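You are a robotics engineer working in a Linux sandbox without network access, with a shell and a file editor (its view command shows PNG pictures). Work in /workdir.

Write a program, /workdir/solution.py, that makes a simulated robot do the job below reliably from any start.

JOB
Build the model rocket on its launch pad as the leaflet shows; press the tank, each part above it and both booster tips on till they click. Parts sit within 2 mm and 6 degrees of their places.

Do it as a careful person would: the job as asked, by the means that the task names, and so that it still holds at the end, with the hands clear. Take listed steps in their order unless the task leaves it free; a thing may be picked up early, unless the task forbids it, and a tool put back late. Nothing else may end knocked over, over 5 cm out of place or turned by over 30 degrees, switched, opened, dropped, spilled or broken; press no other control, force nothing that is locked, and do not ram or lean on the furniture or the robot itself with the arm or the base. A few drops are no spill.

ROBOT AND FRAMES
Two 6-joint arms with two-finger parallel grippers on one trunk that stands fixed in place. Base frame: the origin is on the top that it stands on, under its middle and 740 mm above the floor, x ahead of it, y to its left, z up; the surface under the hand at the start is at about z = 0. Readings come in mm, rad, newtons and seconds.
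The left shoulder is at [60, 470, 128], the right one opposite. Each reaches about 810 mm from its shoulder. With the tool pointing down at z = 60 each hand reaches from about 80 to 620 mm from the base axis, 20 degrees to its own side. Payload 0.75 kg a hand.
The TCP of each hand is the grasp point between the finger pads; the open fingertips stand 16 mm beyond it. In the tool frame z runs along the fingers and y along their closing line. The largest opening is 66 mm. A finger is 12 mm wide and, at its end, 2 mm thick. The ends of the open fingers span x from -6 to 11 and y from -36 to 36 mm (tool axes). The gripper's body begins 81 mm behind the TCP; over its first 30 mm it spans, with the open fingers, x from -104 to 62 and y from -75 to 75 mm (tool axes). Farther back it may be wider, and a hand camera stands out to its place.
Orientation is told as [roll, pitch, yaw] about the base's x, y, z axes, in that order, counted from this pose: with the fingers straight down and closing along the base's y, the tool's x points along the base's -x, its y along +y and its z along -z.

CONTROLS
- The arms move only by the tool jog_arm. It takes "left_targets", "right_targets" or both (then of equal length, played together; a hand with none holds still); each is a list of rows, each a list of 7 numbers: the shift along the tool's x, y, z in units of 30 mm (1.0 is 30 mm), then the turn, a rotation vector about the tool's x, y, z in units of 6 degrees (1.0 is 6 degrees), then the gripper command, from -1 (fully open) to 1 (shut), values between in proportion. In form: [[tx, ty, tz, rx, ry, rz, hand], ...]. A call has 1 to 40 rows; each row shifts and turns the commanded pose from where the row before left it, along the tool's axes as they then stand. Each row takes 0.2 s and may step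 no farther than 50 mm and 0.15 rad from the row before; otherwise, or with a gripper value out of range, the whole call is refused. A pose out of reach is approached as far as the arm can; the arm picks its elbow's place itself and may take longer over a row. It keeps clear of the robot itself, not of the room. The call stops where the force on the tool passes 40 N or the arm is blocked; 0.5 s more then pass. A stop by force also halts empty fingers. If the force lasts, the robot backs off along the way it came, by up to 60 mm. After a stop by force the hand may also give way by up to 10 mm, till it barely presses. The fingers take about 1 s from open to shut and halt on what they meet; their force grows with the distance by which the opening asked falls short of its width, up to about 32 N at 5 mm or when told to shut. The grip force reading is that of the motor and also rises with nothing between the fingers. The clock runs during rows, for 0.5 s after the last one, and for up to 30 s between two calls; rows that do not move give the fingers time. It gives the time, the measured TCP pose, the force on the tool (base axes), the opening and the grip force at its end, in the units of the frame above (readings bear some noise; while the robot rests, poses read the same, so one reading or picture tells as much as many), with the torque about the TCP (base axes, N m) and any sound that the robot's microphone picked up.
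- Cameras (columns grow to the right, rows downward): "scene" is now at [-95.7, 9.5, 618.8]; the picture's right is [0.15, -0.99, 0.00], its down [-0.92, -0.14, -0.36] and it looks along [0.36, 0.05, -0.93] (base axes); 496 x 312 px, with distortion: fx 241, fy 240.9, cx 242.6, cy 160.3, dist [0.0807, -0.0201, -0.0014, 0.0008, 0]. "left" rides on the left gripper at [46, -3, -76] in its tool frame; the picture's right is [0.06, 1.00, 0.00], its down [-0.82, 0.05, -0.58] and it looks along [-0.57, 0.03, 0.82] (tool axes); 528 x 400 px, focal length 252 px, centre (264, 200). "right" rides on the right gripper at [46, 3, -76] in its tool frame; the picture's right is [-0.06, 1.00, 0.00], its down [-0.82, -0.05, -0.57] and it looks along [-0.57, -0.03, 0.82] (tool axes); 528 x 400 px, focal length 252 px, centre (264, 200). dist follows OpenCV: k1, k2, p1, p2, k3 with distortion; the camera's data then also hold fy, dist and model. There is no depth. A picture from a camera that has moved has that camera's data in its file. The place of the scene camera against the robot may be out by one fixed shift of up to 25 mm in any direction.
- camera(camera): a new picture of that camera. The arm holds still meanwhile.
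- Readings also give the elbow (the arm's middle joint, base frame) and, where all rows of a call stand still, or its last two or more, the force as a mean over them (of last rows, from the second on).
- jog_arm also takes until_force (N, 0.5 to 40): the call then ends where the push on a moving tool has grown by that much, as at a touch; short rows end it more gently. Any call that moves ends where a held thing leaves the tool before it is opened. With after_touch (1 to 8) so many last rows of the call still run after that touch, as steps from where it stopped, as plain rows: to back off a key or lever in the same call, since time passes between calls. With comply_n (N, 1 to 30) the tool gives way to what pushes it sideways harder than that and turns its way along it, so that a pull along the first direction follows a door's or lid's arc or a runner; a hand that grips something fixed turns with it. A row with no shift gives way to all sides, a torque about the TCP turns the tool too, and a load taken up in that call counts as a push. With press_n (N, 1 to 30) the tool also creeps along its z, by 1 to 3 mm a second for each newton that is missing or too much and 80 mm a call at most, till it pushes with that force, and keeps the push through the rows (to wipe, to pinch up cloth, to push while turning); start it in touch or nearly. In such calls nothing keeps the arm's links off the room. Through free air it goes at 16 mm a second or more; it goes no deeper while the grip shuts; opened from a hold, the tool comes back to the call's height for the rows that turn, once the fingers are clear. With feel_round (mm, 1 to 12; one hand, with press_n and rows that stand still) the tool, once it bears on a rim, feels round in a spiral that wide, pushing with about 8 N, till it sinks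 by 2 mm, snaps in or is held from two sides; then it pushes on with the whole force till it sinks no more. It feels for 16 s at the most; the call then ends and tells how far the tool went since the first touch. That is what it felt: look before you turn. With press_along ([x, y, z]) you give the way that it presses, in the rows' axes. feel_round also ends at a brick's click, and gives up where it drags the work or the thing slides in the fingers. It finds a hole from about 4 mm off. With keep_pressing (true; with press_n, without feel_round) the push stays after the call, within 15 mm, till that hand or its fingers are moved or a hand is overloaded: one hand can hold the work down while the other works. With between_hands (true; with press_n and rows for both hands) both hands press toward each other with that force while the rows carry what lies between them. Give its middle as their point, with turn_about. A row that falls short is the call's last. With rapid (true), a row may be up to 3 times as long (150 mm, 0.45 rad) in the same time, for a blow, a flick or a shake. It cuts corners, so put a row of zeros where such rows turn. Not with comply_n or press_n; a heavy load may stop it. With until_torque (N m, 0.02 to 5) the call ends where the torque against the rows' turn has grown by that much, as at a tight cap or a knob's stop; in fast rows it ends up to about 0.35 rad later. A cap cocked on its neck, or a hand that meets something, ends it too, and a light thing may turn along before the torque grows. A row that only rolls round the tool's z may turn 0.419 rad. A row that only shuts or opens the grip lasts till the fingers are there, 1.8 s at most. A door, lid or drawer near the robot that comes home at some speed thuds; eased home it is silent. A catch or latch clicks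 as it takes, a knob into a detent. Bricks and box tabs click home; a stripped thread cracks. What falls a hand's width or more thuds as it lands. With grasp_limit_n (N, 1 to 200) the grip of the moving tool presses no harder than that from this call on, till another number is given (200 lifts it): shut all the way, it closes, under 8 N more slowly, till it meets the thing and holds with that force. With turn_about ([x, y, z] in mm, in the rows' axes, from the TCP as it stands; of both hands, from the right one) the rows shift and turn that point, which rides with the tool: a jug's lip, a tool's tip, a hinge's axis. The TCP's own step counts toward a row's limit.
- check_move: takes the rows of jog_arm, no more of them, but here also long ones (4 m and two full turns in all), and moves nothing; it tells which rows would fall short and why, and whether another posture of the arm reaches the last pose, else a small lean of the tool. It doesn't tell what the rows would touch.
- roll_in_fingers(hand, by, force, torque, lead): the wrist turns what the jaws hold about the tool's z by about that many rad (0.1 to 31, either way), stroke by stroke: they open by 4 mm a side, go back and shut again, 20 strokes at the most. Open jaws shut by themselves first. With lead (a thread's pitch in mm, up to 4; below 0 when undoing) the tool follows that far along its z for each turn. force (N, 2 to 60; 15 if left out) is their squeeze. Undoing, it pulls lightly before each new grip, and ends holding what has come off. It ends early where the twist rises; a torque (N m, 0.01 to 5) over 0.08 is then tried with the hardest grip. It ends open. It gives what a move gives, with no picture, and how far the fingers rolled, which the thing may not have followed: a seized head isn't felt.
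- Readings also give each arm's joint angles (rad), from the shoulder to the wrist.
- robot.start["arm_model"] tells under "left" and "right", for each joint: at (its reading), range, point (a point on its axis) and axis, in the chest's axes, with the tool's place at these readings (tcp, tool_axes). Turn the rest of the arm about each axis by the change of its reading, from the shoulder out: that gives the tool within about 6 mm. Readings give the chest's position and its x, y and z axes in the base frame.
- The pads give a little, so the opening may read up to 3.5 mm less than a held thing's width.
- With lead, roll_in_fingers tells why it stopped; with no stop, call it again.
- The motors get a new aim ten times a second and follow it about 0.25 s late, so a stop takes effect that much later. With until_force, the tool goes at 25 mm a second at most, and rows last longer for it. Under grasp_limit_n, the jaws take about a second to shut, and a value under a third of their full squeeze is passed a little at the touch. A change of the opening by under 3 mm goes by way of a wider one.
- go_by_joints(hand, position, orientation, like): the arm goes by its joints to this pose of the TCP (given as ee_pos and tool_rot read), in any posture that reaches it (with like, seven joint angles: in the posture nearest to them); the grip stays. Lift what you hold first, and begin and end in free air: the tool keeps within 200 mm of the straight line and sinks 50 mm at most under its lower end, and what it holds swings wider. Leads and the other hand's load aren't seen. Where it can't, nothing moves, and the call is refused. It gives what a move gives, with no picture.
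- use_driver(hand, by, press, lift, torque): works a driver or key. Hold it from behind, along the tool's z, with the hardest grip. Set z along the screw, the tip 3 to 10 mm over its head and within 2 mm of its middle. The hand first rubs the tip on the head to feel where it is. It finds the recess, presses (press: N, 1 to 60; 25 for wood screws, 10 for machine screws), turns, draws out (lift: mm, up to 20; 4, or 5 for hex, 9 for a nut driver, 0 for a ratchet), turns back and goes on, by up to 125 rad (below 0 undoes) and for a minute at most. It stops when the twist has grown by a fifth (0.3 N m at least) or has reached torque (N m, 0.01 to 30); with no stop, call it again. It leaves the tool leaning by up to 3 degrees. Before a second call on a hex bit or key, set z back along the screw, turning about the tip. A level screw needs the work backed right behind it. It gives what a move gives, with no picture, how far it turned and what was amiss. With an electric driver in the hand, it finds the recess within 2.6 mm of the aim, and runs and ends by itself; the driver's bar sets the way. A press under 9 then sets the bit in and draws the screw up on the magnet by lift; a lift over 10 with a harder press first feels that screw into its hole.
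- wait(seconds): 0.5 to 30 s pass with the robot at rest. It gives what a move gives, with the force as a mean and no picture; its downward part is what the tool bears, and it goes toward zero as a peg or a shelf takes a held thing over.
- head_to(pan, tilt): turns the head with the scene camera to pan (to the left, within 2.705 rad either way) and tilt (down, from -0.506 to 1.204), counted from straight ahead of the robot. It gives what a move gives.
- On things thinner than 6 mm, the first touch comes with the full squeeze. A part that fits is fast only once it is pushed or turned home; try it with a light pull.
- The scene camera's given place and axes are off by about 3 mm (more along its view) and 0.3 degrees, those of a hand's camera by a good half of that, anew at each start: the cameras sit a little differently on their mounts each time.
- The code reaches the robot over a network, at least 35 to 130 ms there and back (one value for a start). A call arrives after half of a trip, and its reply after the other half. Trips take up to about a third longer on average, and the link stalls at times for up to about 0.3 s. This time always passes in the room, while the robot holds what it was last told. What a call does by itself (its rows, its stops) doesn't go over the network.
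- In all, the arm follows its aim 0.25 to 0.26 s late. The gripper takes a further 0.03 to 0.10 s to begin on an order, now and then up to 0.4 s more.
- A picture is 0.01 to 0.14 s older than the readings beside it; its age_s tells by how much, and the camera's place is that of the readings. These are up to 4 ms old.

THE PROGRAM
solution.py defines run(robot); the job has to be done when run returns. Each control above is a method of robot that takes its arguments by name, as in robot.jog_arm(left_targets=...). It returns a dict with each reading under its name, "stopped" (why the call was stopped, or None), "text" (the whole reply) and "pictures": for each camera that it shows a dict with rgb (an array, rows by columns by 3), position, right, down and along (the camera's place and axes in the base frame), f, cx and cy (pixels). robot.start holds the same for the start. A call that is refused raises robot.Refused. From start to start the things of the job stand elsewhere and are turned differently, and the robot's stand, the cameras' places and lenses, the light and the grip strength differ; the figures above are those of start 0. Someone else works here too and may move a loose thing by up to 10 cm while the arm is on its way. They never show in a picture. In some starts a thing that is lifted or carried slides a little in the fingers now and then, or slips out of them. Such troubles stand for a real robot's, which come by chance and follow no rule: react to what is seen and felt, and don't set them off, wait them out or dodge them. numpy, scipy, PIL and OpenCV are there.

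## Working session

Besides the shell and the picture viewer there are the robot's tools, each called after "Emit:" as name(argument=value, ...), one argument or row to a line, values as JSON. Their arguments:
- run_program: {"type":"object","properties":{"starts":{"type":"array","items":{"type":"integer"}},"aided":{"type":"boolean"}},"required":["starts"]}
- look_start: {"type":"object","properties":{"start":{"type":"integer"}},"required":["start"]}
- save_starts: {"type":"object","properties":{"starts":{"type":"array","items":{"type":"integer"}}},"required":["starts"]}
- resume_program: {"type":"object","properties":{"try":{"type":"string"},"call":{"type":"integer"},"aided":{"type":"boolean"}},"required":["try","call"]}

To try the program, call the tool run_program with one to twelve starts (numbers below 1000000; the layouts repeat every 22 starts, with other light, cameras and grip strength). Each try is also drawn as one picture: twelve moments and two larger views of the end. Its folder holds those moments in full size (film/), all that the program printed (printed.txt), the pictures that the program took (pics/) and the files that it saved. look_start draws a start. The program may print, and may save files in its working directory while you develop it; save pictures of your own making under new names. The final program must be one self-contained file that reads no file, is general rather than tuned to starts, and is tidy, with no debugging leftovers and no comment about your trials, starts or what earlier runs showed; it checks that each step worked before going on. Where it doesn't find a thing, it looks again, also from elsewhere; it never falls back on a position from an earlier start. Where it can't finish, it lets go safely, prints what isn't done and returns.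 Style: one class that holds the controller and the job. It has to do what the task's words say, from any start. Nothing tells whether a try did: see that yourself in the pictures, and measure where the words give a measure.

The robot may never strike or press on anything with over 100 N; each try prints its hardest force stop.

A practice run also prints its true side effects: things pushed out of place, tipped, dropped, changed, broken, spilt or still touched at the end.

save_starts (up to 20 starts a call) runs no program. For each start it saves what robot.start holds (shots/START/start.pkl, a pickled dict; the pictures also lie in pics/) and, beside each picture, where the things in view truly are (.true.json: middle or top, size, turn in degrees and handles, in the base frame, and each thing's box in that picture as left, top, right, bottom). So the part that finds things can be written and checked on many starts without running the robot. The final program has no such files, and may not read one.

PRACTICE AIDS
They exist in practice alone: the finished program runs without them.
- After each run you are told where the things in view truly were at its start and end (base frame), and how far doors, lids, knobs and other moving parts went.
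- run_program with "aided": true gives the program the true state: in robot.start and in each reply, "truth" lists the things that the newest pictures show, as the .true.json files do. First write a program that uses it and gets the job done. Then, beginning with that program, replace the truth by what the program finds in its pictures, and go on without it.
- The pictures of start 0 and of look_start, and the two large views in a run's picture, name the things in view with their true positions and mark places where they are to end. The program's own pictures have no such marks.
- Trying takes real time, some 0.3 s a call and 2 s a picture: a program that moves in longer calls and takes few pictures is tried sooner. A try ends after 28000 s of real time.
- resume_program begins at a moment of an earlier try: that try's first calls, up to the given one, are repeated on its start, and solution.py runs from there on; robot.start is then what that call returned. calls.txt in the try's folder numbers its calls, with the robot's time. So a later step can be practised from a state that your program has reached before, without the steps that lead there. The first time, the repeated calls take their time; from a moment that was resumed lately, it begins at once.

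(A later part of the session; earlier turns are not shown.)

Emit:
run_program(
  starts=[14,15,16,17,18,19,22,23,25,26,28,34],
  aided=true,
)

```text
start 14: the program ran to its end; ended at 568 s after 349 calls; force stops 0; side effects: none; picture: runs/015_start14/film.png
truly, at the start (base frame, mm): launch pad middle [223.0, -5.0, 18.0], turned 37.0 degrees; tail section middle [57.0, -130.0, 36.0], turned -163.0 degrees; fin middle [114.0, 337.0, 32.0], turned 0.0 degrees; fin middle [114.0, 291.0, 32.0], turned 0.0 degrees; fin middle [114.0, 245.0, 32.0], turned 0.0 degrees; fin middle [115.0, 199.0, 32.0], turned 0.0 degrees; booster middle [372.0, 410.0, 48.0], turned 146.0 degrees; booster middle [300.0, 454.0, 48.0], turned -74.0 degrees; fuel tank middle [168.0, -182.0, 34.0], turned -15.0 degrees; booster tip middle [70.0, 63.0, 15.0], turned -68.0 degrees; booster tip middle [-21.0, 229.0, 15.0], turned 17.0 degrees; stage adapter middle [230.0, -290.0, 16.0], turned 118.0 degrees; upper stage middle [428.0, -223.0, 25.0], turned 170.0 degrees; nose cone middle [319.0, -247.0, 24.0], turned 129.0 degrees; booster stand middle [244.0, 345.0, 18.0], turned -90.0 degrees; leaflet middle [465.0, 132.0, 133.0], turned -82.0 degrees
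truly, at the end (base frame, mm): launch pad middle [223.0, -5.0, 18.0], turned 37.0 degrees; tail section middle [223.0, -5.0, 52.0], turned -144.0 degrees; fin middle [113.0, 340.0, 32.0], turned 0.0 degrees; fin middle [229.0, 37.0, 49.0], turned 82.0 degrees; fin middle [181.0, 2.0, 49.0], turned 171.0 degrees; booster middle [372.0, 410.0, 48.0], turned 146.0 degrees; booster middle [300.0, 454.0, 48.0], turned -74.0 degrees; fuel tank middle [168.0, -182.0, 34.0], turned -15.0 degrees; booster tip middle [70.0, 63.0, 15.0], turned -68.0 degrees; booster tip middle [-21.0, 229.0, 15.0], turned 17.0 degrees; stage adapter middle [230.0, -290.0, 16.0], turned 118.0 degrees; upper stage middle [428.0, -223.0, 25.0], turned 170.0 degrees; nose cone middle [319.0, -247.0, 24.0], turned 129.0 degrees; booster stand middle [244.0, 345.0, 18.0], turned -90.0 degrees; fin rack middle [113.0, 271.0, 8.0], turned -90.0 degrees; leaflet middle [465.0, 132.0, 133.0], turned -82.0 degrees
Setback: the left arm stopped short.
Setback: the left arm stopped short.
Setback: the left arm stopped short.
Setback: the left arm stopped short.
Setback: the left arm stopped short.
Setback: the left arm stopped short.
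Setback: the left arm stopped short.
Setback: the left arm stopped short.
Setback: the left arm stopped short.
Setback: the left arm stopped short.
Setback: the left arm stopped short.
Setback: the left arm stopped short.
Setback: the left arm stopped short.
Setback: the left arm stopped short.
Not done: fin, tank, booster, booster, tip, tip, adapter, upper stage, nose.

start 15: the program ran to its end; ended at 696 s after 492 calls; force stops 0; side effects: none; picture: runs/015_start15/film.png
truly, at the start (base frame, mm): launch pad middle [170.0, 74.0, 18.0], turned -92.0 degrees; tail section middle [1.0, -225.0, 36.0], turned 51.0 degrees; fin middle [13.0, 254.0, 32.0], turned 11.0 degrees; fin middle [22.0, 208.0, 32.0], turned 11.0 degrees; fin middle [31.0, 163.0, 32.0], turned 11.0 degrees; fin middle [40.0, 118.0, 32.0], turned 11.0 degrees; booster middle [327.0, 441.0, 48.0], turned -163.0 degrees; booster middle [230.0, 227.0, 48.0], turned 68.0 degrees; fuel tank middle [228.0, -219.0, 34.0], turned -110.0 degrees; booster tip middle [342.0, -36.0, 15.0], turned 71.0 degrees; booster tip middle [334.0, 176.0, 15.0], turned 116.0 degrees; stage adapter middle [323.0, 67.0, 16.0], turned -12.0 degrees; upper stage middle [113.0, -155.0, 25.0], turned 129.0 degrees; nose cone middle [88.0, -53.0, 24.0], turned 47.0 degrees; booster stand middle [244.0, 345.0, 18.0], turned -90.0 degrees; leaflet middle [500.0, 92.0, 133.0], turned -92.0 degrees
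truly, at the end (base frame, mm): launch pad middle [169.0, 73.0, 18.0], turned -93.0 degrees; tail section middle [169.0, 73.0, 52.0], turned 87.0 degrees; fin middle [200.0, 102.0, 49.0], turned 42.0 degrees; fin middle [141.0, 104.0, 49.0], turned 132.0 degrees; fin middle [197.0, 42.0, 49.0], turned -48.0 degrees; fin middle [137.0, 45.0, 49.0], turned -138.0 degrees; booster middle [171.0, 114.0, 78.0], turned 104.0 degrees; booster middle [167.0, 33.0, 78.0], turned 36.0 degrees; fuel tank middle [169.0, 73.0, 110.0], turned 87.0 degrees; booster tip middle [167.0, 33.0, 133.0], turned 82.0 degrees; booster tip middle [171.0, 113.0, 133.0], turned 81.0 degrees; stage adapter middle [169.0, 73.0, 150.0], turned -13.0 degrees; upper stage middle [169.0, 73.0, 181.0], turned 140.0 degrees; nose cone middle [169.0, 73.0, 220.0], turned 8.0 degrees; booster stand middle [244.0, 345.0, 18.0], turned -90.0 degrees; fin rack middle [25.0, 191.0, 8.0], turned -79.0 degrees
The rocket is built.

start 16: the program ran to its end; ended at 771 s after 558 calls; force stops 0; side effects: none; picture: runs/015_start16/film.png
truly, at the start (base frame, mm): launch pad middle [174.0, -15.0, 18.0], turned -87.0 degrees; tail section middle [209.0, -300.0, 36.0], turned 12.0 degrees; fin middle [100.0, 249.0, 32.0], turned -12.0 degrees; fin middle [90.0, 204.0, 32.0], turned -12.0 degrees; fin middle [81.0, 159.0, 32.0], turned -12.0 degrees; fin middle [72.0, 114.0, 32.0], turned -12.0 degrees; booster middle [185.0, 324.0, 48.0], turned -176.0 degrees; booster middle [114.0, 356.0, 48.0], turned 37.0 degrees; fuel tank middle [228.0, -399.0, 34.0], turned -14.0 degrees; booster tip middle [86.0, -224.0, 15.0], turned 26.0 degrees; booster tip middle [404.0, 259.0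, 15.0], turned 120.0 degrees; stage adapter middle [1.0, -96.0, 16.0], turned -81.0 degrees; upper stage middle [357.0, -318.0, 25.0], turned -121.0 degrees; nose cone middle [217.0, -200.0, 24.0], turned 17.0 degrees; leaflet middle [449.0, -17.0, 133.0], turned -74.0 degrees; booster stand middle [244.0, 245.0, 18.0], turned -90.0 degrees
truly, at the end (base frame, mm): launch pad middle [174.0, -15.0, 18.0], turned -87.0 degrees; tail section middle [174.0, -15.0, 52.0], turned 93.0 degrees; fin middle [145.0, -46.0, 49.0], turned -132.0 degrees; fin middle [143.0, 13.0, 49.0], turned 138.0 degrees; fin middle [202.0, 16.0, 49.0], turned 48.0 degrees; booster middle [176.0, -56.0, 78.0], turned 152.0 degrees; booster middle [173.0, 25.0, 78.0], turned 2.0 degrees; fuel tank middle [174.0, -15.0, 110.0], turned -87.0 degrees; booster tip middle [176.0, -56.0, 133.0], turned 30.0 degrees; booster tip middle [173.0, 25.0, 133.0], turned -88.0 degrees; stage adapter middle [174.0, -15.0, 150.0], turned 141.0 degrees; upper stage middle [174.0, -15.0, 181.0], turned -74.0 degrees; nose cone middle [174.0, -15.0, 220.0], turned 51.0 degrees; booster stand middle [244.0, 245.0, 18.0], turned -90.0 degrees; fin rack middle [85.0, 186.0, 8.0], turned -102.0 degrees
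The rocket is built.

start 17: the program ran to its end; ended at 731 s after 530 calls; force stops 0; side effects: none; picture: runs/015_start17/film.png
truly, at the start (base frame, mm): launch pad middle [126.0, -172.0, 18.0], turned 138.0 degrees; tail section middle [218.0, -321.0, 36.0], turned 81.0 degrees; fin middle [101.0, 123.0, 32.0], turned 15.0 degrees; fin middle [113.0, 78.0, 32.0], turned 15.0 degrees; fin middle [125.0, 34.0, 32.0], turned 15.0 degrees; fin middle [136.0, -11.0, 32.0], turned 15.0 degrees; booster middle [328.0, 66.0, 48.0], turned 29.0 degrees; booster middle [236.0, 32.0, 48.0], turned 13.0 degrees; fuel tank middle [224.0, -444.0, 34.0], turned 43.0 degrees; booster tip middle [297.0, -234.0, 15.0], turned 19.0 degrees; booster tip middle [397.0, 159.0, 15.0], turned -80.0 degrees; stage adapter middle [335.0, -369.0, 16.0], turned -43.0 degrees; upper stage middle [94.0, -338.0, 25.0], turned 66.0 degrees; nose cone middle [331.0, -153.0, 24.0], turned 90.0 degrees; leaflet middle [495.0, -152.0, 133.0], turned -87.0 degrees; booster stand middle [244.0, 145.0, 18.0], turned -90.0 degrees
truly, at the end (base frame, mm): launch pad middle [126.0, -171.0, 18.0], turned 137.0 degrees; tail section middle [126.0, -171.0, 52.0], turned 137.0 degrees; fin middle [124.0, -129.0, 49.0], turned 92.0 degrees; fin middle [168.0, -169.0, 49.0], turned 2.0 degrees; fin middle [127.0, -213.0, 49.0], turned -88.0 degrees; fin middle [83.0, -172.0, 49.0], turned -178.0 degrees; booster middle [96.0, -143.0, 78.0], turned -84.0 degrees; fuel tank middle [126.0, -171.0, 110.0], turned 137.0 degrees; booster tip middle [96.0, -144.0, 133.0], turned 57.0 degrees; stage adapter middle [126.0, -171.0, 150.0], turned 80.0 degrees; upper stage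 middle [126.0, -171.0, 181.0], turned 50.0 degrees; nose cone middle [126.0, -171.0, 220.0], turned 94.0 degrees; leaflet middle [495.0, -152.0, 133.0], turned -87.0 degrees; booster stand middle [244.0, 145.0, 18.0], turned -90.0 degrees
The rocket is built.

start 18: the program ran to its end; ended at 913 s after 628 calls; force stops 0; side effects: none; picture: runs/015_start18/film.png
truly, at the start (base frame, mm): launch pad middle [146.0, 1.0, 18.0], turned -89.0 degrees; tail section middle [213.0, -214.0, 36.0], turned -138.0 degrees; fin middle [85.0, 268.0, 32.0], turned 13.0 degrees; fin middle [95.0, 224.0, 32.0], turned 13.0 degrees; fin middle [106.0, 179.0, 32.0], turned 13.0 degrees; fin middle [116.0, 134.0, 32.0], turned 13.0 degrees; booster middle [317.0, 172.0, 48.0], turned 89.0 degrees; booster middle [185.0, 215.0, 48.0], turned 90.0 degrees; fuel tank middle [301.0, 64.0, 34.0], turned 61.0 degrees; booster tip middle [293.0, -153.0, 15.0], turned -118.0 degrees; booster tip middle [348.0, 237.0, 15.0], turned -83.0 degrees; stage adapter middle [47.0, -242.0, 16.0], turned 166.0 degrees; upper stage middle [166.0, -352.0, 25.0], turned 68.0 degrees; nose cone middle [302.0, -264.0, 24.0], turned -113.0 degrees; leaflet middle [500.0, 61.0, 133.0], turned -90.0 degrees; booster stand middle [244.0, 245.0, 18.0], turned -90.0 degrees
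truly, at the end (base frame, mm): launch pad middle [146.0, 3.0, 18.0], turned -89.0 degrees; tail section middle [146.0, 2.0, 52.0], turned -89.0 degrees; fin middle [117.0, -28.0, 49.0], turned -134.0 degrees; fin middle [115.0, 31.0, 49.0], turned 136.0 degrees; fin middle [175.0, 33.0, 49.0], turned 46.0 degrees; booster middle [145.0, 43.0, 78.0], turned 33.0 degrees; booster middle [147.0, -38.0, 78.0], turned 61.0 degrees; fuel tank middle [146.0, 2.0, 110.0], turned 92.0 degrees; booster tip middle [147.0, -38.0, 133.0], turned -86.0 degrees; booster tip middle [145.0, 43.0, 134.0], turned -117.0 degrees; stage adapter middle [146.0, 2.0, 150.0], turned 172.0 degrees; upper stage middle [146.0, 2.0, 181.0], turned 85.0 degrees; nose cone middle [146.0, 2.0, 220.0], turned -65.0 degrees; booster stand middle [244.0, 245.0, 18.0], turned -90.0 degrees; fin rack middle [98.0, 209.0, 8.0], turned -77.0 degrees
Setback: the tail is not to be seen.
Setback: the tail is not to be seen.
Setback: the tail is not to be seen.
Setback: the tail is not to be seen.
Setback: the tail is not to be seen.
Setback: the tail is not to be seen.
The rocket is built.

start 19: the program ran to its end; ended at 761 s after 558 calls; force stops 0; side effects: none; picture: runs/015_start19/film.png
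truly, at the start (base frame, mm): launch pad middle [173.0, -17.0, 18.0], turned -81.0 degrees; tail section middle [306.0, -287.0, 36.0], turned -164.0 degrees; fin middle [56.0, 249.0, 32.0], turned -2.0 degrees; fin middle [54.0, 203.0, 32.0], turned -2.0 degrees; fin middle [52.0, 157.0, 32.0], turned -2.0 degrees; fin middle [50.0, 111.0, 32.0], turned -2.0 degrees; booster middle [120.0, 315.0, 48.0], turned 115.0 degrees; booster middle [345.0, 313.0, 48.0], turned -130.0 degrees; fuel tank middle [21.0, -298.0, 34.0], turned -148.0 degrees; booster tip middle [212.0, -235.0, 15.0], turned 143.0 degrees; booster tip middle [305.0, 132.0, 15.0], turned 81.0 degrees; stage adapter middle [314.0, -19.0, 16.0], turned 56.0 degrees; upper stage middle [270.0, -136.0, 25.0], turned -91.0 degrees; nose cone middle [257.0, -416.0, 24.0], turned -134.0 degrees; leaflet middle [485.0, 10.0, 133.0], turned -94.0 degrees; booster stand middle [244.0, 245.0, 18.0], turned -90.0 degrees
truly, at the end (base frame, mm): launch pad middle [173.0, -17.0, 18.0], turned -81.0 degrees; tail section middle [173.0, -17.0, 52.0], turned -81.0 degrees; fin middle [361.0, 192.0, 27.0], turned -46.0 degrees; fin middle [148.0, -51.0, 49.0], turned -126.0 degrees; fin middle [138.0, 8.0, 49.0], turned 145.0 degrees; fin middle [197.0, 18.0, 49.0], turned 54.0 degrees; booster middle [120.0, 315.0, 48.0], turned 115.0 degrees; booster middle [345.0, 313.0, 48.0], turned -130.0 degrees; fuel tank middle [21.0, -298.0, 34.0], turned -148.0 degrees; booster tip middle [212.0, -235.0, 15.0], turned 143.0 degrees; booster tip middle [305.0, 132.0, 15.0], turned 81.0 degrees; stage adapter middle [314.0, -19.0, 16.0], turned 56.0 degrees; upper stage middle [270.0, -136.0, 25.0], turned -91.0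 degrees; nose cone middle [257.0, -416.0, 24.0], turned -134.0 degrees; booster stand middle [244.0, 245.0, 18.0], turned -90.0 degrees; fin rack middle [52.0, 183.0, 8.0], turned -93.0 degrees
Setback: the right arm stopped short.
Setback: the right arm stopped short.
Setback: the right arm stopped short.
Setback: the right arm stopped short.
Setback: the fin stands otherwise than was planned for.
Setback: the fin needs another grip to reach its seat.
Setback: the fin needs another grip to reach its seat.
Setback: the fin needs another grip to reach its seat.
Setback: the fin needs another grip to reach its seat.
Setback: the fin needs another grip to reach its seat.
Setback: the fin needs another grip to reach its seat.
Setback: the fin needs another grip to reach its seat.
Setback: the fin needs another grip to reach its seat.
Setback: the fin needs another grip to reach its seat.
Setback: the fin needs another grip to reach its seat.
Setback: the fin needs another grip to reach its seat.
Setback: the fin needs another grip to reach its seat.
Setback: the fin needs another grip to reach its seat.
Setback: the fin needs another grip to reach its seat.
Not done: fin, tank, booster, booster, tip, tip, adapter, upper stage, nose.

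start 22: the program ran to its end; ended at 678 s after 504 calls; force stops 0; side effects: none; picture: runs/015_start22/film.png
truly, at the start (base frame, mm): launch pad middle [139.0, -16.0, 18.0], turned -91.0 degrees; tail section middle [155.0, -255.0, 36.0], turned -50.0 degrees; fin middle [77.0, 248.0, 32.0], turned -1.0 degrees; fin middle [76.0, 202.0, 32.0], turned -1.0 degrees; fin middle [76.0, 156.0, 32.0], turned -1.0 degrees; fin middle [75.0, 110.0, 32.0], turned -1.0 degrees; booster middle [252.0, 135.0, 48.0], turned 26.0 degrees; booster middle [-43.0, 296.0, 48.0], turned -6.0 degrees; fuel tank middle [27.0, -206.0, 34.0], turned -91.0 degrees; booster tip middle [317.0, 248.0, 15.0], turned -132.0 degrees; booster tip middle [318.0, 155.0, 15.0], turned -142.0 degrees; stage adapter middle [305.0, -47.0, 16.0], turned -56.0 degrees; upper stage middle [243.0, -130.0, 25.0], turned 90.0 degrees; nose cone middle [167.0, -378.0, 24.0], turned 14.0 degrees; leaflet middle [489.0, 84.0, 133.0], turned -91.0 degrees; booster stand middle [244.0, 245.0, 18.0], turned -90.0 degrees
truly, at the end (base frame, mm): launch pad middle [138.0, -16.0, 18.0], turned -91.0 degrees; tail section middle [138.0, -17.0, 52.0], turned -91.0 degrees; fin middle [108.0, -46.0, 49.0], turned -136.0 degrees; fin middle [109.0, 14.0, 49.0], turned 134.0 degrees; booster middle [138.0, -57.0, 78.0], turned -6.0 degrees; booster middle [139.0, 24.0, 78.0], turned 17.0 degrees; fuel tank middle [138.0, -17.0, 110.0], turned -91.0 degrees; booster tip middle [139.0, 24.0, 133.0], turned -175.0 degrees; booster tip middle [138.0, -57.0, 133.0], turned 174.0 degrees; stage adapter middle [139.0, -16.0, 150.0], turned 18.0 degrees; upper stage middle [139.0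, -16.0, 181.0], turned 109.0 degrees; nose cone middle [139.0, -15.0, 221.0], turned -46.0 degrees; booster stand middle [244.0, 245.0, 18.0], turned -90.0 degrees; fin rack middle [75.0, 186.0, 8.0], turned -91.0 degrees
The rocket is built.

start 23: the program ran to its end; ended at 718 s after 538 calls; force stops 0; side effects: none; picture: runs/015_start23/film.png
truly, at the start (base frame, mm): launch pad middle [156.0, 17.0, 18.0], turned -93.0 degrees; tail section middle [15.0, -143.0, 36.0], turned 9.0 degrees; fin middle [140.0, 329.0, 32.0], turned 2.0 degrees; fin middle [141.0, 283.0, 32.0], turned 2.0 degrees; fin middle [143.0, 237.0, 32.0], turned 2.0 degrees; fin middle [144.0, 191.0, 32.0], turned 2.0 degrees; booster middle [306.0, -47.0, 48.0], turned 129.0 degrees; booster middle [319.0, 42.0, 48.0], turned -60.0 degrees; fuel tank middle [155.0, -143.0, 34.0], turned 51.0 degrees; booster tip middle [248.0, 129.0, 15.0], turned -23.0 degrees; booster tip middle [8.0, 199.0, 15.0], turned 144.0 degrees; stage adapter middle [22.0, -290.0, 16.0], turned 90.0 degrees; upper stage middle [270.0, -221.0, 25.0], turned 9.0 degrees; nose cone middle [144.0, -311.0, 24.0], turned -69.0 degrees; leaflet middle [487.0, 3.0, 133.0], turned -84.0 degrees; booster stand middle [244.0, 295.0, 18.0], turned -90.0 degrees
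truly, at the end (base frame, mm): launch pad middle [155.0, 16.0, 18.0], turned -93.0 degrees; tail section middle [155.0, 16.0, 52.0], turned 86.0 degrees; fin middle [123.0, -12.0, 49.0], turned -139.0 degrees; fin middle [127.0, 47.0, 49.0], turned 131.0 degrees; fin middle [183.0, -16.0, 49.0], turned -49.0 degrees; booster middle [158.0, 56.0, 78.0], turned 103.0 degrees; booster middle [152.0, -25.0, 78.0], turned -94.0 degrees; fuel tank middle [155.0, 16.0, 110.0], turned -94.0 degrees; booster tip middle [158.0, 56.0, 133.0], turned -54.0 degrees; booster tip middle [152.0, -25.0, 133.0], turned 156.0 degrees; stage adapter middle [155.0, 16.0, 150.0], turned 117.0 degrees; upper stage middle [155.0, 16.0, 181.0], turned 50.0 degrees; nose cone middle [155.0, 16.0, 220.0], turned -86.0 degrees; booster stand middle [244.0, 295.0, 18.0], turned -90.0 degrees; fin rack middle [140.0, 266.0, 8.0], turned -88.0 degrees
Setback: the tail is not where it was.
The rocket is built.

start 25: the program ran to its end; ended at 664 s after 487 calls; force stops 0; side effects: none; picture: runs/015_start25/film.png
truly, at the start (base frame, mm): launch pad middle [136.0, 3.0, 18.0], turned -90.0 degrees; tail section middle [31.0, -194.0, 36.0], turned -108.0 degrees; fin middle [161.0, 312.0, 32.0], turned -2.0 degrees; fin middle [159.0, 266.0, 32.0], turned -2.0 degrees; fin middle [158.0, 220.0, 32.0], turned -2.0 degrees; fin middle [156.0, 174.0, 32.0], turned -2.0 degrees; booster middle [59.0, 159.0, 48.0], turned 90.0 degrees; booster middle [255.0, -21.0, 48.0], turned -71.0 degrees; fuel tank middle [197.0, -342.0, 34.0], turned 118.0 degrees; booster tip middle [315.0, 211.0, 15.0], turned 104.0 degrees; booster tip middle [316.0, 44.0, 15.0],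 turned -7.0 degrees; stage adapter middle [244.0, -189.0, 16.0], turned 143.0 degrees; upper stage middle [297.0, -337.0, 25.0], turned -32.0 degrees; nose cone middle [7.0, -264.0, 24.0], turned 92.0 degrees; leaflet middle [506.0, -12.0, 133.0], turned -91.0 degrees; booster stand middle [244.0, 245.0, 18.0], turned -90.0 degrees
truly, at the end (base frame, mm): launch pad middle [136.0, 4.0, 18.0], turned -90.0 degrees; tail section middle [136.0, 3.0, 52.0], turned -90.0 degrees; fin middle [106.0, 33.0, 49.0], turned 135.0 degrees; fin middle [106.0, -27.0, 49.0], turned -135.0 degrees; booster middle [136.0, 43.0, 78.0], turned 91.0 degrees; booster middle [135.0, -37.0, 78.0], turned -37.0 degrees; fuel tank middle [136.0, 3.0, 110.0], turned 90.0 degrees; booster tip middle [135.0, -37.0, 133.0], turned 59.0 degrees; booster tip middle [136.0, 43.0, 133.0], turned -38.0 degrees; stage adapter middle [136.0, 3.0, 150.0], turned 139.0 degrees; upper stage middle [136.0, 3.0, 181.0], turned 14.0 degrees; nose cone middle [136.0, 3.0, 220.0], turned 60.0 degrees; booster stand middle [244.0, 245.0, 18.0], turned -90.0 degrees; fin rack middle [157.0, 248.0, 8.0], turned -93.0 degrees
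The rocket is built.

start 26: the program ran to its end; ended at 645 s after 400 calls; force stops 0; side effects: none; picture: runs/015_start26/film.png
truly, at the start (base frame, mm): launch pad middle [149.0, 23.0, 18.0], turned -94.0 degrees; tail section middle [-41.0, -156.0, 36.0], turned -94.0 degrees; fin middle [41.0, 311.0, 32.0], turned 6.0 degrees; fin middle [46.0, 265.0, 32.0], turned 6.0 degrees; fin middle [51.0, 220.0, 32.0], turned 6.0 degrees; fin middle [56.0, 174.0, 32.0], turned 6.0 degrees; booster middle [244.0, 161.0, 48.0], turned 45.0 degrees; booster middle [300.0, 17.0, 48.0], turned 102.0 degrees; fuel tank middle [-11.0, -332.0, 34.0], turned 147.0 degrees; booster tip middle [302.0, -38.0, 15.0], turned 139.0 degrees; booster tip middle [304.0, 257.0, 15.0], turned -170.0 degrees; stage adapter middle [141.0, -120.0, 16.0], turned -106.0 degrees; upper stage middle [392.0, -252.0, 25.0], turned -53.0 degrees; nose cone middle [106.0, -202.0, 24.0], turned -129.0 degrees; leaflet middle [447.0, 65.0, 133.0], turned -91.0 degrees; booster stand middle [194.0, 295.0, 18.0], turned -90.0 degrees
truly, at the end (base frame, mm): launch pad middle [149.0, 23.0, 18.0], turned -95.0 degrees; tail section middle [149.0, 23.0, 52.0], turned 86.0 degrees; fin middle [177.0, -8.0, 49.0], turned -49.0 degrees; fin middle [117.0, -5.0, 49.0], turned -139.0 degrees; fin middle [181.0, 51.0, 49.0], turned 41.0 degrees; fin middle [121.0, 54.0, 49.0], turned 132.0 degrees; booster middle [244.0, 161.0, 48.0], turned 45.0 degrees; booster middle [300.0, 17.0, 48.0], turned 102.0 degrees; fuel tank middle [-11.0, -332.0, 34.0], turned 147.0 degrees; booster tip middle [302.0, -38.0, 15.0], turned 139.0 degrees; booster tip middle [304.0, 257.0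, 15.0], turned -170.0 degrees; stage adapter middle [141.0, -120.0, 16.0], turned -106.0 degrees; upper stage middle [392.0, -252.0, 25.0], turned -53.0 degrees; nose cone middle [106.0, -202.0, 24.0], turned -129.0 degrees; booster stand middle [194.0, 295.0, 18.0], turned -90.0 degrees; fin rack middle [46.0, 255.0, 8.0], turned -84.0 degrees
Setback: the fin stands otherwise than was planned for.
Setback: the left arm stopped short.
Setback: the right arm stopped short.
Setback: the right arm stopped short.
Setback: the right arm stopped short.
Setback: the right arm stopped short.
Setback: the right arm stopped short.
Setback: the right arm stopped short.
Setback: the right arm stopped short.
Setback: the right arm stopped short.
Setback: the right arm stopped short.
Setback: the right arm stopped short.
Setback: the right arm stopped short.
Setback: the right arm stopped short.
Setback: the right arm stopped short.
Setback: the right arm stopped short.
Not done: tank, booster, booster, tip, tip, adapter, upper stage, nose.

start 28: the program ran to its end; ended at 743 s after 467 calls; force stops 5, the hardest at 56 N; side effects: none; picture: runs/015_start28/film.png
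truly, at the start (base frame, mm): launch pad middle [148.0, -90.0, 18.0], turned -98.0 degrees; tail section middle [-81.0, -295.0, 36.0], turned -87.0 degrees; fin middle [65.0, 230.0, 32.0], turned -2.0 degrees; fin middle [63.0, 184.0, 32.0], turned -2.0 degrees; fin middle [61.0, 138.0, 32.0], turned -2.0 degrees; fin middle [60.0, 92.0, 32.0], turned -2.0 degrees; booster middle [280.0, 72.0, 48.0], turned -117.0 degrees; booster middle [377.0, 188.0, 48.0], turned 85.0 degrees; fuel tank middle [-46.0, -162.0, 34.0], turned -63.0 degrees; booster tip middle [299.0, -178.0, 15.0], turned 164.0 degrees; booster tip middle [147.0, 64.0, 15.0], turned -91.0 degrees; stage adapter middle [139.0, -241.0, 16.0], turned -165.0 degrees; upper stage middle [325.0, -423.0, 25.0], turned 177.0 degrees; nose cone middle [245.0, -395.0, 24.0], turned -10.0 degrees; leaflet middle [439.0, -125.0, 133.0], turned -92.0 degrees; booster stand middle [194.0, 195.0, 18.0], turned -90.0 degrees
truly, at the end (base frame, mm): launch pad middle [148.0, -91.0, 18.0], turned -97.0 degrees; tail section middle [232.0, -353.0, 36.0], turned 116.0 degrees; fin middle [218.0, -393.0, 33.0], turned -109.0 degrees; fin middle [217.0, -303.0, 27.0], turned -135.0 degrees; fin middle [245.0, -314.0, 33.0], turned 71.0 degrees; fin middle [192.0, -339.0, 33.0], turned 159.0 degrees; booster middle [280.0, 72.0, 48.0], turned -117.0 degrees; booster middle [377.0, 188.0, 48.0], turned 85.0 degrees; fuel tank middle [-46.0, -162.0, 34.0], turned -63.0 degrees; booster tip middle [299.0, -178.0, 15.0], turned 164.0 degrees; booster tip middle [147.0, 64.0, 15.0], turned -91.0 degrees; stage adapter middle [139.0, -241.0, 16.0], turned -165.0 degrees; upper stage middle [325.0, -423.0, 25.0],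 turned 177.0 degrees; nose cone middle [246.0, -396.0, 24.0], turned -10.0 degrees; booster stand middle [194.0, 195.0, 18.0], turned -90.0 degrees; leaflet middle [439.0, -125.0, 133.0], turned -92.0 degrees
Setback: the right arm stopped short.
Setback: the right arm stopped short.
Setback: the right arm stopped short.
Setback: the fin needs another grip to reach its seat.
Setback: the fin needs another grip to reach its seat.
Setback: the right arm stopped short.
Setback: the right arm stopped short.
Setback: the fin is not in the fingers as it was.
Setback: the fin is not where it was.
Setback: the launch pad is not to be seen.
Setback: the fin needs another grip to reach its seat.
Setback: the launch pad is not to be seen.
Setback: the fin needs another grip to reach its seat.
Setback: the fin is out of reach.
Setback: the fin is out of reach.
Setback: the fin is out of reach.
Setback: the fin is out of reach.
Setback: the fin is out of reach.
Not done: fin, tank, booster, booster, tip, tip, adapter, upper stage, nose.

start 34: the program ran to its end; ended at 710 s after 527 calls; force stops 0; side effects: none; picture: runs/015_start34/film.png
truly, at the start (base frame, mm): launch pad middle [137.0, -2.0, 18.0], turned -176.0 degrees; tail section middle [114.0, -226.0, 36.0], turned 93.0 degrees; fin middle [138.0, 264.0, 32.0], turned 0.0 degrees; fin middle [138.0, 218.0, 32.0], turned 0.0 degrees; fin middle [138.0, 172.0, 32.0], turned 0.0 degrees; fin middle [138.0, 126.0, 32.0], turned 0.0 degrees; booster middle [275.0, 108.0, 48.0], turned -161.0 degrees; booster middle [445.0, 284.0, 48.0], turned -107.0 degrees; fuel tank middle [54.0, -319.0, 34.0], turned -175.0 degrees; booster tip middle [204.0, 341.0, 15.0], turned -38.0 degrees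; booster tip middle [2.0, 84.0, 15.0], turned -136.0 degrees; stage adapter middle [288.0, -51.0, 16.0], turned -130.0 degrees; upper stage middle [262.0, -156.0, 25.0], turned -28.0 degrees; nose cone middle [295.0, -321.0, 24.0], turned 105.0 degrees; booster stand middle [244.0, 245.0, 18.0], turned -90.0 degrees; fin rack middle [137.0, 195.0, 8.0], turned -90.0 degrees
truly, at the end (base frame, mm): launch pad middle [137.0, -2.0, 18.0], turned -176.0 degrees; tail section middle [137.0, -2.0, 52.0], turned -176.0 degrees; fin middle [109.0, -34.0, 49.0], turned -131.0 degrees; fin middle [169.0, -30.0, 49.0], turned -41.0 degrees; fin middle [105.0, 25.0, 49.0], turned 139.0 degrees; fin middle [164.0, 30.0, 49.0], turned 49.0 degrees; booster middle [97.0, -5.0, 78.0], turned 82.0 degrees; fuel tank middle [137.0, -2.0, 110.0], turned -176.0 degrees; booster tip middle [97.0, -5.0, 133.0], turned -168.0 degrees; booster tip middle [178.0, 1.0, 134.0], turned -57.0 degrees; stage adapter middle [137.0, -2.0, 150.0], turned -128.0 degrees; upper stage middle [137.0, -2.0, 181.0], turned 9.0 degrees; nose cone middle [137.0, -2.0, 220.0], turned 139.0 degrees; booster stand middle [244.0, 245.0, 18.0], turned -90.0 degrees; fin rack middle [136.0, 203.0, 8.0], turned -90.0 degrees
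The rocket is built.
```

```bash
cd /workdir; t(){ grep -v "  ins\|  settle" runs/$1/trace.txt | grep -n "" | sed -n "$2p" | cut -c1-${3:-230}; }; n=$(grep -v "  ins\|  settle" runs/015_start14/trace.txt | grep -n "Setback" | head -1 | cut -d: -f1); t 015_start14 "$((n-10)),$((n+18))"; echo; n=$(grep -v "  ins\|  settle" runs/015_start26/trace.txt | grep -n "Setback" | head -1 | cut -d: -f1); grep -n -B4 -A1 "Setback" runs/015_start26/trace.txt | grep -v "  ins" | head -50 | cut -c1-230
```

```text
72:[151 t244]   locate l pad True [222.1  -1.7   0.2  -0.   -0.1  37.7] moved 0.1 inn [ 0.4 -0.1  0.5  0.1 -0.2 -0. ] 0.75/329/0.99 best 0.75 0.3s
73:[151 t244]  enter fin [0. 0. 0.]
74:[162 t258]  slide fin True -0.7
75:[166 t262]   locate l pad True [222.2  -2.1   0.2  -0.   -0.1  36.9] moved 0.4 inn [ 0.2 -0.3 -0.1  0.3 -0.1 -0.9] 0.72/341/0.97 best 0.72 0.4s
76:[166 t262]   locate l fin True [224.   13.9  23.4  -0.1   0.8  81.8] moved 1.6 inn [-0.6 -1.   1.4 -0.8  0.8 -0.2] 0.84/62/1.00 best 0.84 0.2s
77:[166 t262] ==== step 4 fin cpu 55
78:[169 t268] plan fin left cost 13.0 at [ 83. 338.   5.] lean 30 regrip 0.6s
79:[172 t273]   locate l rack True [109.4 269.5  -0.    0.2  -0.2   1.1] moved 0.2 inn [-0.3  2.3 -1.3 -0.1  0.8 -0.3] 0.80/161/0.76 best 0.80 0.4s
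80:[172 t273]   locate l fin True [ 84.3 338.8   5.2   0.2  -0.2   0.8] moved 1.1 inn [ 1.   0.9  0.2  0.1  0.  -0.4] 0.69/29/1.00 best 0.69 0.1s
81:[176 t279] ! jog_arm None ["left hand out of reach, approached as far as the arm can: row 13 (row 13: the arm would meet the robot's body; short by 4.0 mm and 0.0 rad)"]
82:[177 t280] Setback: the left arm stopped short.
83:[180 t283] plan fin left cost 15.5 at [ 84. 339.   5.] lean -40 regrip 0.6s
84:[183 t291]   locate l rack True [108.5 270.4  -0.    0.2  -0.3   1.4] moved 1.3 inn [-2.6  3.8 -1.5  0.2 -0.8 -0.2] 0.85/145/1.00 best 0.85 0.3s
85:[183 t291]   locate l fin False [ 82.9 339.7   5.2   0.2  -0.3   1.2] moved 0.0 inn None 0.47/9/1.00  0.1s
86:[186 t295]   locate l fin True [ 82.9 339.    5.3   0.3  -0.3   1.3] moved 0.7 inn [-0.5 -1.3  0.6  0.1 -0.1  0.2] 0.84/166/1.00 best 0.84 0.3s
87:[188 t299] ! jog_arm None ["left hand out of reach, approached as far as the arm can: row 13 (row 13: the arm would meet the robot's body; short by 6.0 mm and 0.0 rad)"]
88:[189 t300] Setback: the left arm stopped short.
89:[192 t308] plan fin left cost 15.8 at [ 83. 339.   5.] lean 30 regrip 0.6s
90:[195 t312]   locate l fin True [ 82.9 338.8   5.3   0.2  -0.4   1.6] moved 0.1 inn [-0.3 -0.8 -0.3 -0.8 -0.5  0.9] 0.74/129/1.00 best 0.74 0.2s
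91:[196 t312]   check_move left hand would fall short: row 30 (row 30: the arm would meet the robot's body; short by 5.0 mm and 0.0 rad; no clear posture reaches the last pose from here; it does with the tool turned by [0.175, 
92:[197 t312]   check_move left hand would fall short: row 35 (row 35: the arm would meet the robot's body; short by 7.0 mm and 0.0 rad; no clear posture reaches the last pose from here; it does with the tool turned by [0.175, 
93:[198 t312]   check_move left hand would fall short: row 26 (row 26: the arm would meet the robot's body; short by 7.0 mm and 0.0 rad; no clear posture reaches the last pose from here; it does with the tool turned by [0.175, 
94:[199 t312]   check_move left hand would fall short: row 38 (row 38: the arm would meet the robot's body; short by 9.0 mm and 0.0 rad; no clear posture reaches the last pose from here; it does with the tool turned by [0.175, 
95:[200 t312]   check_move left hand would fall short: row 28 (row 28: the arm would meet the robot's body; short by 9.0 mm and 0.0 rad; no clear posture reaches the last pose from here; it does with the tool turned by [0.175, 
96:[201 t312]   check_move left hand would fall short: row 22 (row 22: the arm would meet the robot's body; short by 7.0 mm and 0.0 rad; no clear posture reaches the last pose from here; it does with the tool turned by [0.175, 
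97:[202 t312]   check_move left hand would fall short: row 29 (row 29: the arm would meet the robot's body; short by 8.0 mm and 0.0 rad; no clear posture reaches the last pose from here; it does with the tool turned by [0.175, 
98:[203 t322] ! jog_arm None ["left hand out of reach, approached as far as the arm can: row 32 (row 32: the arm would meet the robot's body; short by 9.0 mm and 0.0 rad)"]
99:[204 t323] Setback: the left arm stopped short.
100:[207 t330] plan fin left cost 17.1 at [ 83. 339.   5.] lean -60 regrip 0.5s

98-[143 t226] ==== step 3 fin cpu 51
99-[146 t235] plan fin left cost 5.7 at [ 18. 261.   5.] lean 10  1.2s
100-[149 t241]   locate l rack True [ 45.  241.1   0.    0.    0.3   6. ] moved 0.7 inn [-0.7  6.  -0.5 -0.4  0.9 -0.3] 0.73/258/0.95 best 0.73 0.4s
101-[149 t241]   locate l fin True [ 19.1 262.2   5.1  -0.    0.3   5.8] moved 1.2 inn [ 1.1  0.8 -0.5 -0.2 -0.3 -0.3] 0.75/125/1.00 best 0.75 0.1s
102:[149 t241] Setback: the fin stands otherwise than was planned for.
103-[152 t247] plan fin left cost 9.4 at [ 13. 307.   5.] lean 10  3.4s
104-[155 t256]   locate l rack True [ 45.  241.1   0.    0.    0.3   6. ] moved 0.0 inn [-0.3  0.3  0.2 -0.1  0.6 -0.1] 0.76/284/0.95 best 0.76 0.4s
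105-[155 t256]   locate l fin True [ 14.1 308.    5.2   0.    0.4   5.8] moved 0.9 inn [ 0.7  0.9 -0.3 -0.1  0.1 -0.3] 0.73/31/1.00 best 0.73 0.1s
106-[159 t260] ! jog_arm None ["left hand out of reach, approached as far as the arm can: row 10 (row 10: the arm would meet the robot's body; short by 6.0 mm and 0.0 rad)"]
107:[160 t261] Setback: the left arm stopped short.
108-[163 t266] plan fin left cost 9.6 at [ 19. 262.   5.] lean 10  3.2s
--
159-[242 t367] ==== step 5 tank cpu 77
160-[245 t374] plan tank right cost 4.0 at [ -19. -342.    0.] lean 30  0.2s
161-[248 t378]   locate r tank True [  -3.4 -334.     0.     0.    -0.   147.4] moved 17.5 inn [16.3  8.4  0.   0.2 -0.1  3.4] 0.80/361/0.71 best 0.80 0.4s
162-[252 t382] ! jog_arm None ["right hand out of reach, approached as far as the arm can: row 9 (row 9: the arm would meet the robot's body; short by 3.0 mm and 0.0 rad)"]
163:[253 t383] Setback: the right arm stopped short.
164-[256 t387] plan tank right cost 3.1 at [  -3. -334.    0.] lean 20  0.2s
165-[259 t392]   locate r tank True [  -3.3 -334.     0.     0.    -0.   147.4] moved 0.2 inn [ 0.2  0.3 -0.   0.   0.1  0. ] 0.79/342/0.68 best 0.79 0.3s
166-[262 t394]   locate r tank True [  -3.5 -333.7    0.     0.1    0.   147.5] moved 0.4 inn [-0.3 -0.3  0.1 -0.2  0.2  0. ] 0.79/195/0.77 best 0.79 0.3s
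167-[263 t396]   settle 2.5 1 [0.5 1.  0.5] bias [2. 1. 1. 0. 0. 5.]
168-[264 t396] ! jog_arm None ["right hand out of reach, approached as far as the arm can: row 1 (row 1: the arm would meet the robot's body; short by 8.0 mm and 0.0 rad)"]
169:[265 t397] Setback: the right arm stopped short.
170-[268 t402] plan tank right cost 4.7 at [  -3. -334.    0.] lean -20  0.2s
171-[271 t411]   locate r tank True [  -3.  -333.5    0.     0.     0.   147.5] moved 0.5 inn [ 1.1  0.2 -0.3 -0.3 -0.   0.1] 0.79/378/0.69 best 0.79 0.3s
172-[274 t414]   locate r tank True [  -3.  -333.2    0.     0.1    0.   147.5] moved 0.3 inn [-0.2 -0.4  0.6 -0.1  0.2  0.1] 0.81/365/0.55 best 0.81 0.3s
173-[279 t419]   settle 2.5 5 [ 0.  -0.5  6.8] bias [ -3.  13.  18.   9. -20. -22.]
174-[280 t420] ! jog_arm None ["right hand out of reach, approached as far as the arm can: row 2 (row 2: the arm would meet the robot's body; short by 15.0 mm and 0.0 rad)"]
175:[281 t421] Setback: the right arm stopped short.
176-[285 t431] plan tank right cost 6.1 at [  -3. -333.    0.] lean 20  0.1s
177-[288 t435]   locate r tank True [  -2.9 -333.2    0.     0.     0.   147.5] moved 0.0 inn [ 0.2 -0.4 -0.3 -0.1 -0.1  0. ] 0.81/347/0.66 best 0.81 0.3s
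178-[291 t437]   locate r tank True [  -3.  -333.     0.     0.1    0.   147.5] moved 0.2 inn [-0.4  0.1  0.1 -0.1  0.1  0. ] 0.78/190/0.77 best 0.78 0.3s
179-[292 t439]   settle 2.5 1 [0.4 0.8 1.1] bias [ 2. -0.  3. -0. -3.  1.]
180-[293 t440] ! jog_arm None ["right hand out of reach, approached as far as the arm can: row 1 (row 1: the arm would meet the robot's body; short by 7.0 mm and 0.0 rad)"]
181:[294 t440] Setback: the right arm stopped short.
182-[297 t445] plan tank right cost 8.0 at [  -3. -333.    0.] lean 10  0.1s
183-[300 t449]   locate r tank True [  -3.  -333.     0.     0.1    0.   147.5] moved 0.0 inn [-0.2  0.1  0.   0.1  0.  -0. ] 0.80/347/0.67 best 0.80 0.3s
184-[302 t452] ! jog_arm None ["right hand out of reach, approached as far as the arm can: row 5 (row 5: the arm would meet the robot's body; short by 6.0 mm and 0.0 rad)"]
185:[303 t452] Setback: the right arm stopped short.
186-[306 t457] plan tank right cost 8.2 at [  -3. -333.    0.] lean 10  0.3s
187-[309 t461]   locate r tank True [  -3.  -333.     0.     0.1    0.   147.5] moved 0.0 inn [ 0.2 -0.3  0.1 -0.  -0.   0.1] 0.78/333/0.67 best 0.78 0.3s
188-[312 t468]   locate r tank True [  -3.1 -333.     0.     0.1    0.   147.5] moved 0.0 inn [-0.2 -0.1  0.4 -0.1  0.   0. ] 0.81/363/0.56 best 0.81 0.3s
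189-[315 t472] ! jog_arm None ["right hand out of reach, approached as far as the arm can: row 1 (row 1: the arm would meet the robot's body; short by 4.0 mm and 0.017 rad)"]
190:[316 t473] Setback: the right arm stopped short.
191-[320 t482] plan tank right cost 8.0 at [  -3. -333.    0.] lean -20  0.1s
192-[323 t492]   locate r tank True [  -3.1 -333.     0.     0.1    0.1  147.5] moved 0.0 inn [ 0.4 -0.5 -0.1 -0.1  0.  -0.1] 0.81/387/0.68 best 0.81 0.3s
193-[325 t499] ! jog_arm None ["right hand out of reach, approached as far as the arm can: row 30 (row 30: the arm would meet the robot's body; short by 5.0 mm and 0.0 rad)"]
194:[326 t500] Setback: the right arm stopped short.
195-[329 t504] plan tank right cost 8.1 at [  -3. -333.    0.] lean 10  0.4s
196-[332 t509]   locate r tank True [  -3.1 -333.     0.     0.1    0.1  147.5] moved 0.0 inn [ 0.1 -0.2 -0.  -0.1  0.1  0.1] 0.80/342/0.66 best 0.80 0.4s
```

```bash
cd /workdir; grep -n "Setback\|plan\|!\|check_move\|set_down\|seek\|====" runs/015_start28/trace.txt | sed -n 14,70p | cut -c1-230
```

```text
14:[8 t11]  seek tip lost [-1000.     0.    15.] -> [138.  60.  15.] yaw 0
15:[8 t11] plan tail right cost 0.0 at [ -95. -305.    0.] lean 0  0.1s
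19:[19 t42] plan tail right cost 0.1 at [ -95. -305.    0.] lean 0  0.1s
44:[57 t96] ==== step 1 fin cpu 22
45:[60 t102] plan fin left cost 3.4 at [ 24. 226.   5.] lean 10  7.1s
49:[71 t130] plan fin left cost 4.0 at [ 24. 180.   5.] lean 10  7.2s
74:[105 t182] ==== step 2 fin cpu 46
75:[108 t192] plan fin left cost 4.6 at [ 40. 226.   5.] lean 10  4.0s
100:[142 t238] ==== step 3 fin cpu 55
101:[145 t245] plan fin right cost 5.6 at [33. 87.  5.] lean -20  1.9s
135:[189 t300] ! jog_arm stopped in row 7 (right hand): the force on the tool passed its limit at 50 N (the readings are from after the stop); the commanded pose is now the measured one ['stopped in row 7 (right hand): the force o
136:[190 t301] Setback: the right arm stopped short.
149:[206 t325] ! jog_arm stopped in row 7 (right hand): the force on the tool passed its limit at 56 N (the readings are from after the stop); the commanded pose is now the measured one ['stopped in row 7 (right hand): the force o
150:[207 t326] Setback: the right arm stopped short.
163:[223 t350] ! jog_arm stopped in row 7 (right hand): the force on the tool passed its limit at 54 N (the readings are from after the stop); the commanded pose is now the measured one ['stopped in row 7 (right hand): the force o
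164:[224 t351] Setback: the right arm stopped short.
165:[227 t357]  set_down fin
167:[235 t371] Setback: the fin needs another grip to reach its seat.
168:[238 t375] plan fin right cost 6.6 at [ 240. -280.    0.] lean -10  1.3s
192:[269 t413] ==== step 4 fin cpu 77
193:[272 t419] plan fin left cost 12.6 at [ 36. 138.   5.] lean 0 regrip 0.3s
200:[285 t435]  set_down fin
202:[293 t450] Setback: the fin needs another grip to reach its seat.
203:[296 t455] plan fin right cost 12.7 at [273. -33.   0.] lean 10  0.4s
226:[327 t496]  set_down fin
227:[331 t508] ! jog_arm stopped in row 3 (right hand): the force on the tool passed its limit at 41 N (the readings are from after the stop); the commanded pose is now the measured one ['stopped in row 3 (right hand): the force o
228:[332 t509] Setback: the right arm stopped short.
230:[338 t521]  set_down fin
231:[345 t538] ! jog_arm stopped in row 3 (right hand): the force on the tool passed its limit at 40 N (the readings are from after the stop); the commanded pose is now the measured one ['stopped in row 3 (right hand): the force o
232:[346 t538] Setback: the right arm stopped short.
234:[352 t551]  set_down fin
236:[364 t572] Setback: the fin is not in the fingers as it was.
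237:[367 t577] plan fin right cost 5.3 at [ 245. -274.    0.] lean -20  0.2s
240:[374 t594] Setback: the fin is not where it was.
241:[377 t602] plan fin right cost 6.2 at [ 249. -328.    0.] lean -10  0.2s
258:[406 t643] Setback: the launch pad is not to be seen.
259:[409 t650]  seek pad lost [148. -95.  44.] -> [ -51. -480.   44.] yaw -98
260:[409 t650]  set_down fin
262:[417 t663] Setback: the fin needs another grip to reach its seat.
263:[420 t666] plan fin right cost 5.9 at [ 240. -279.    0.] lean -20  0.1s
279:[448 t708] Setback: the launch pad is not to be seen.
280:[452 t722]  seek pad lost [ -51. -480.   44.] -> [ 115. -480.   44.] yaw -98
281:[452 t722]  set_down fin
283:[460 t736] Setback: the fin needs another grip to reach its seat.
284:[463 t739] plan fin right cost 481.1 at [ 235. -286.    0.] lean 20  0.3s
285:[463 t739] Setback: the fin is out of reach.
286:[464 t739]  seek fin lost [ 217. -304.   27.] -> [ 203. -357.   27.] yaw -30
287:[464 t739] plan fin right cost 486.1 at [ 182. -345.    0.] lean -10  0.4s
288:[464 t739] Setback: the fin is out of reach.
289:[465 t739]  seek fin lost [ 203. -357.   27.] -> [ 255. -349.   27.] yaw -60
290:[465 t739] plan fin right cost 481.3 at [ 242. -327.    0.] lean 20  0.3s
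291:[465 t739] Setback: the fin is out of reach.
292:[466 t739]  seek fin lost [ 255. -349.   27.] -> [ 215. -417.   27.] yaw -75
293:[466 t739] plan fin right cost 482.8 at [ 209. -392.    0.] lean 20  0.4s
294:[466 t739] Setback: the fin is out of reach.
295:[467 t739]  seek fin lost [ 215. -417.   27.] -> [296. -24.  27.] yaw -75
296:[467 t739] plan fin right cost 486.6 at [290.   0.   0.] lean -10  0.3s
```

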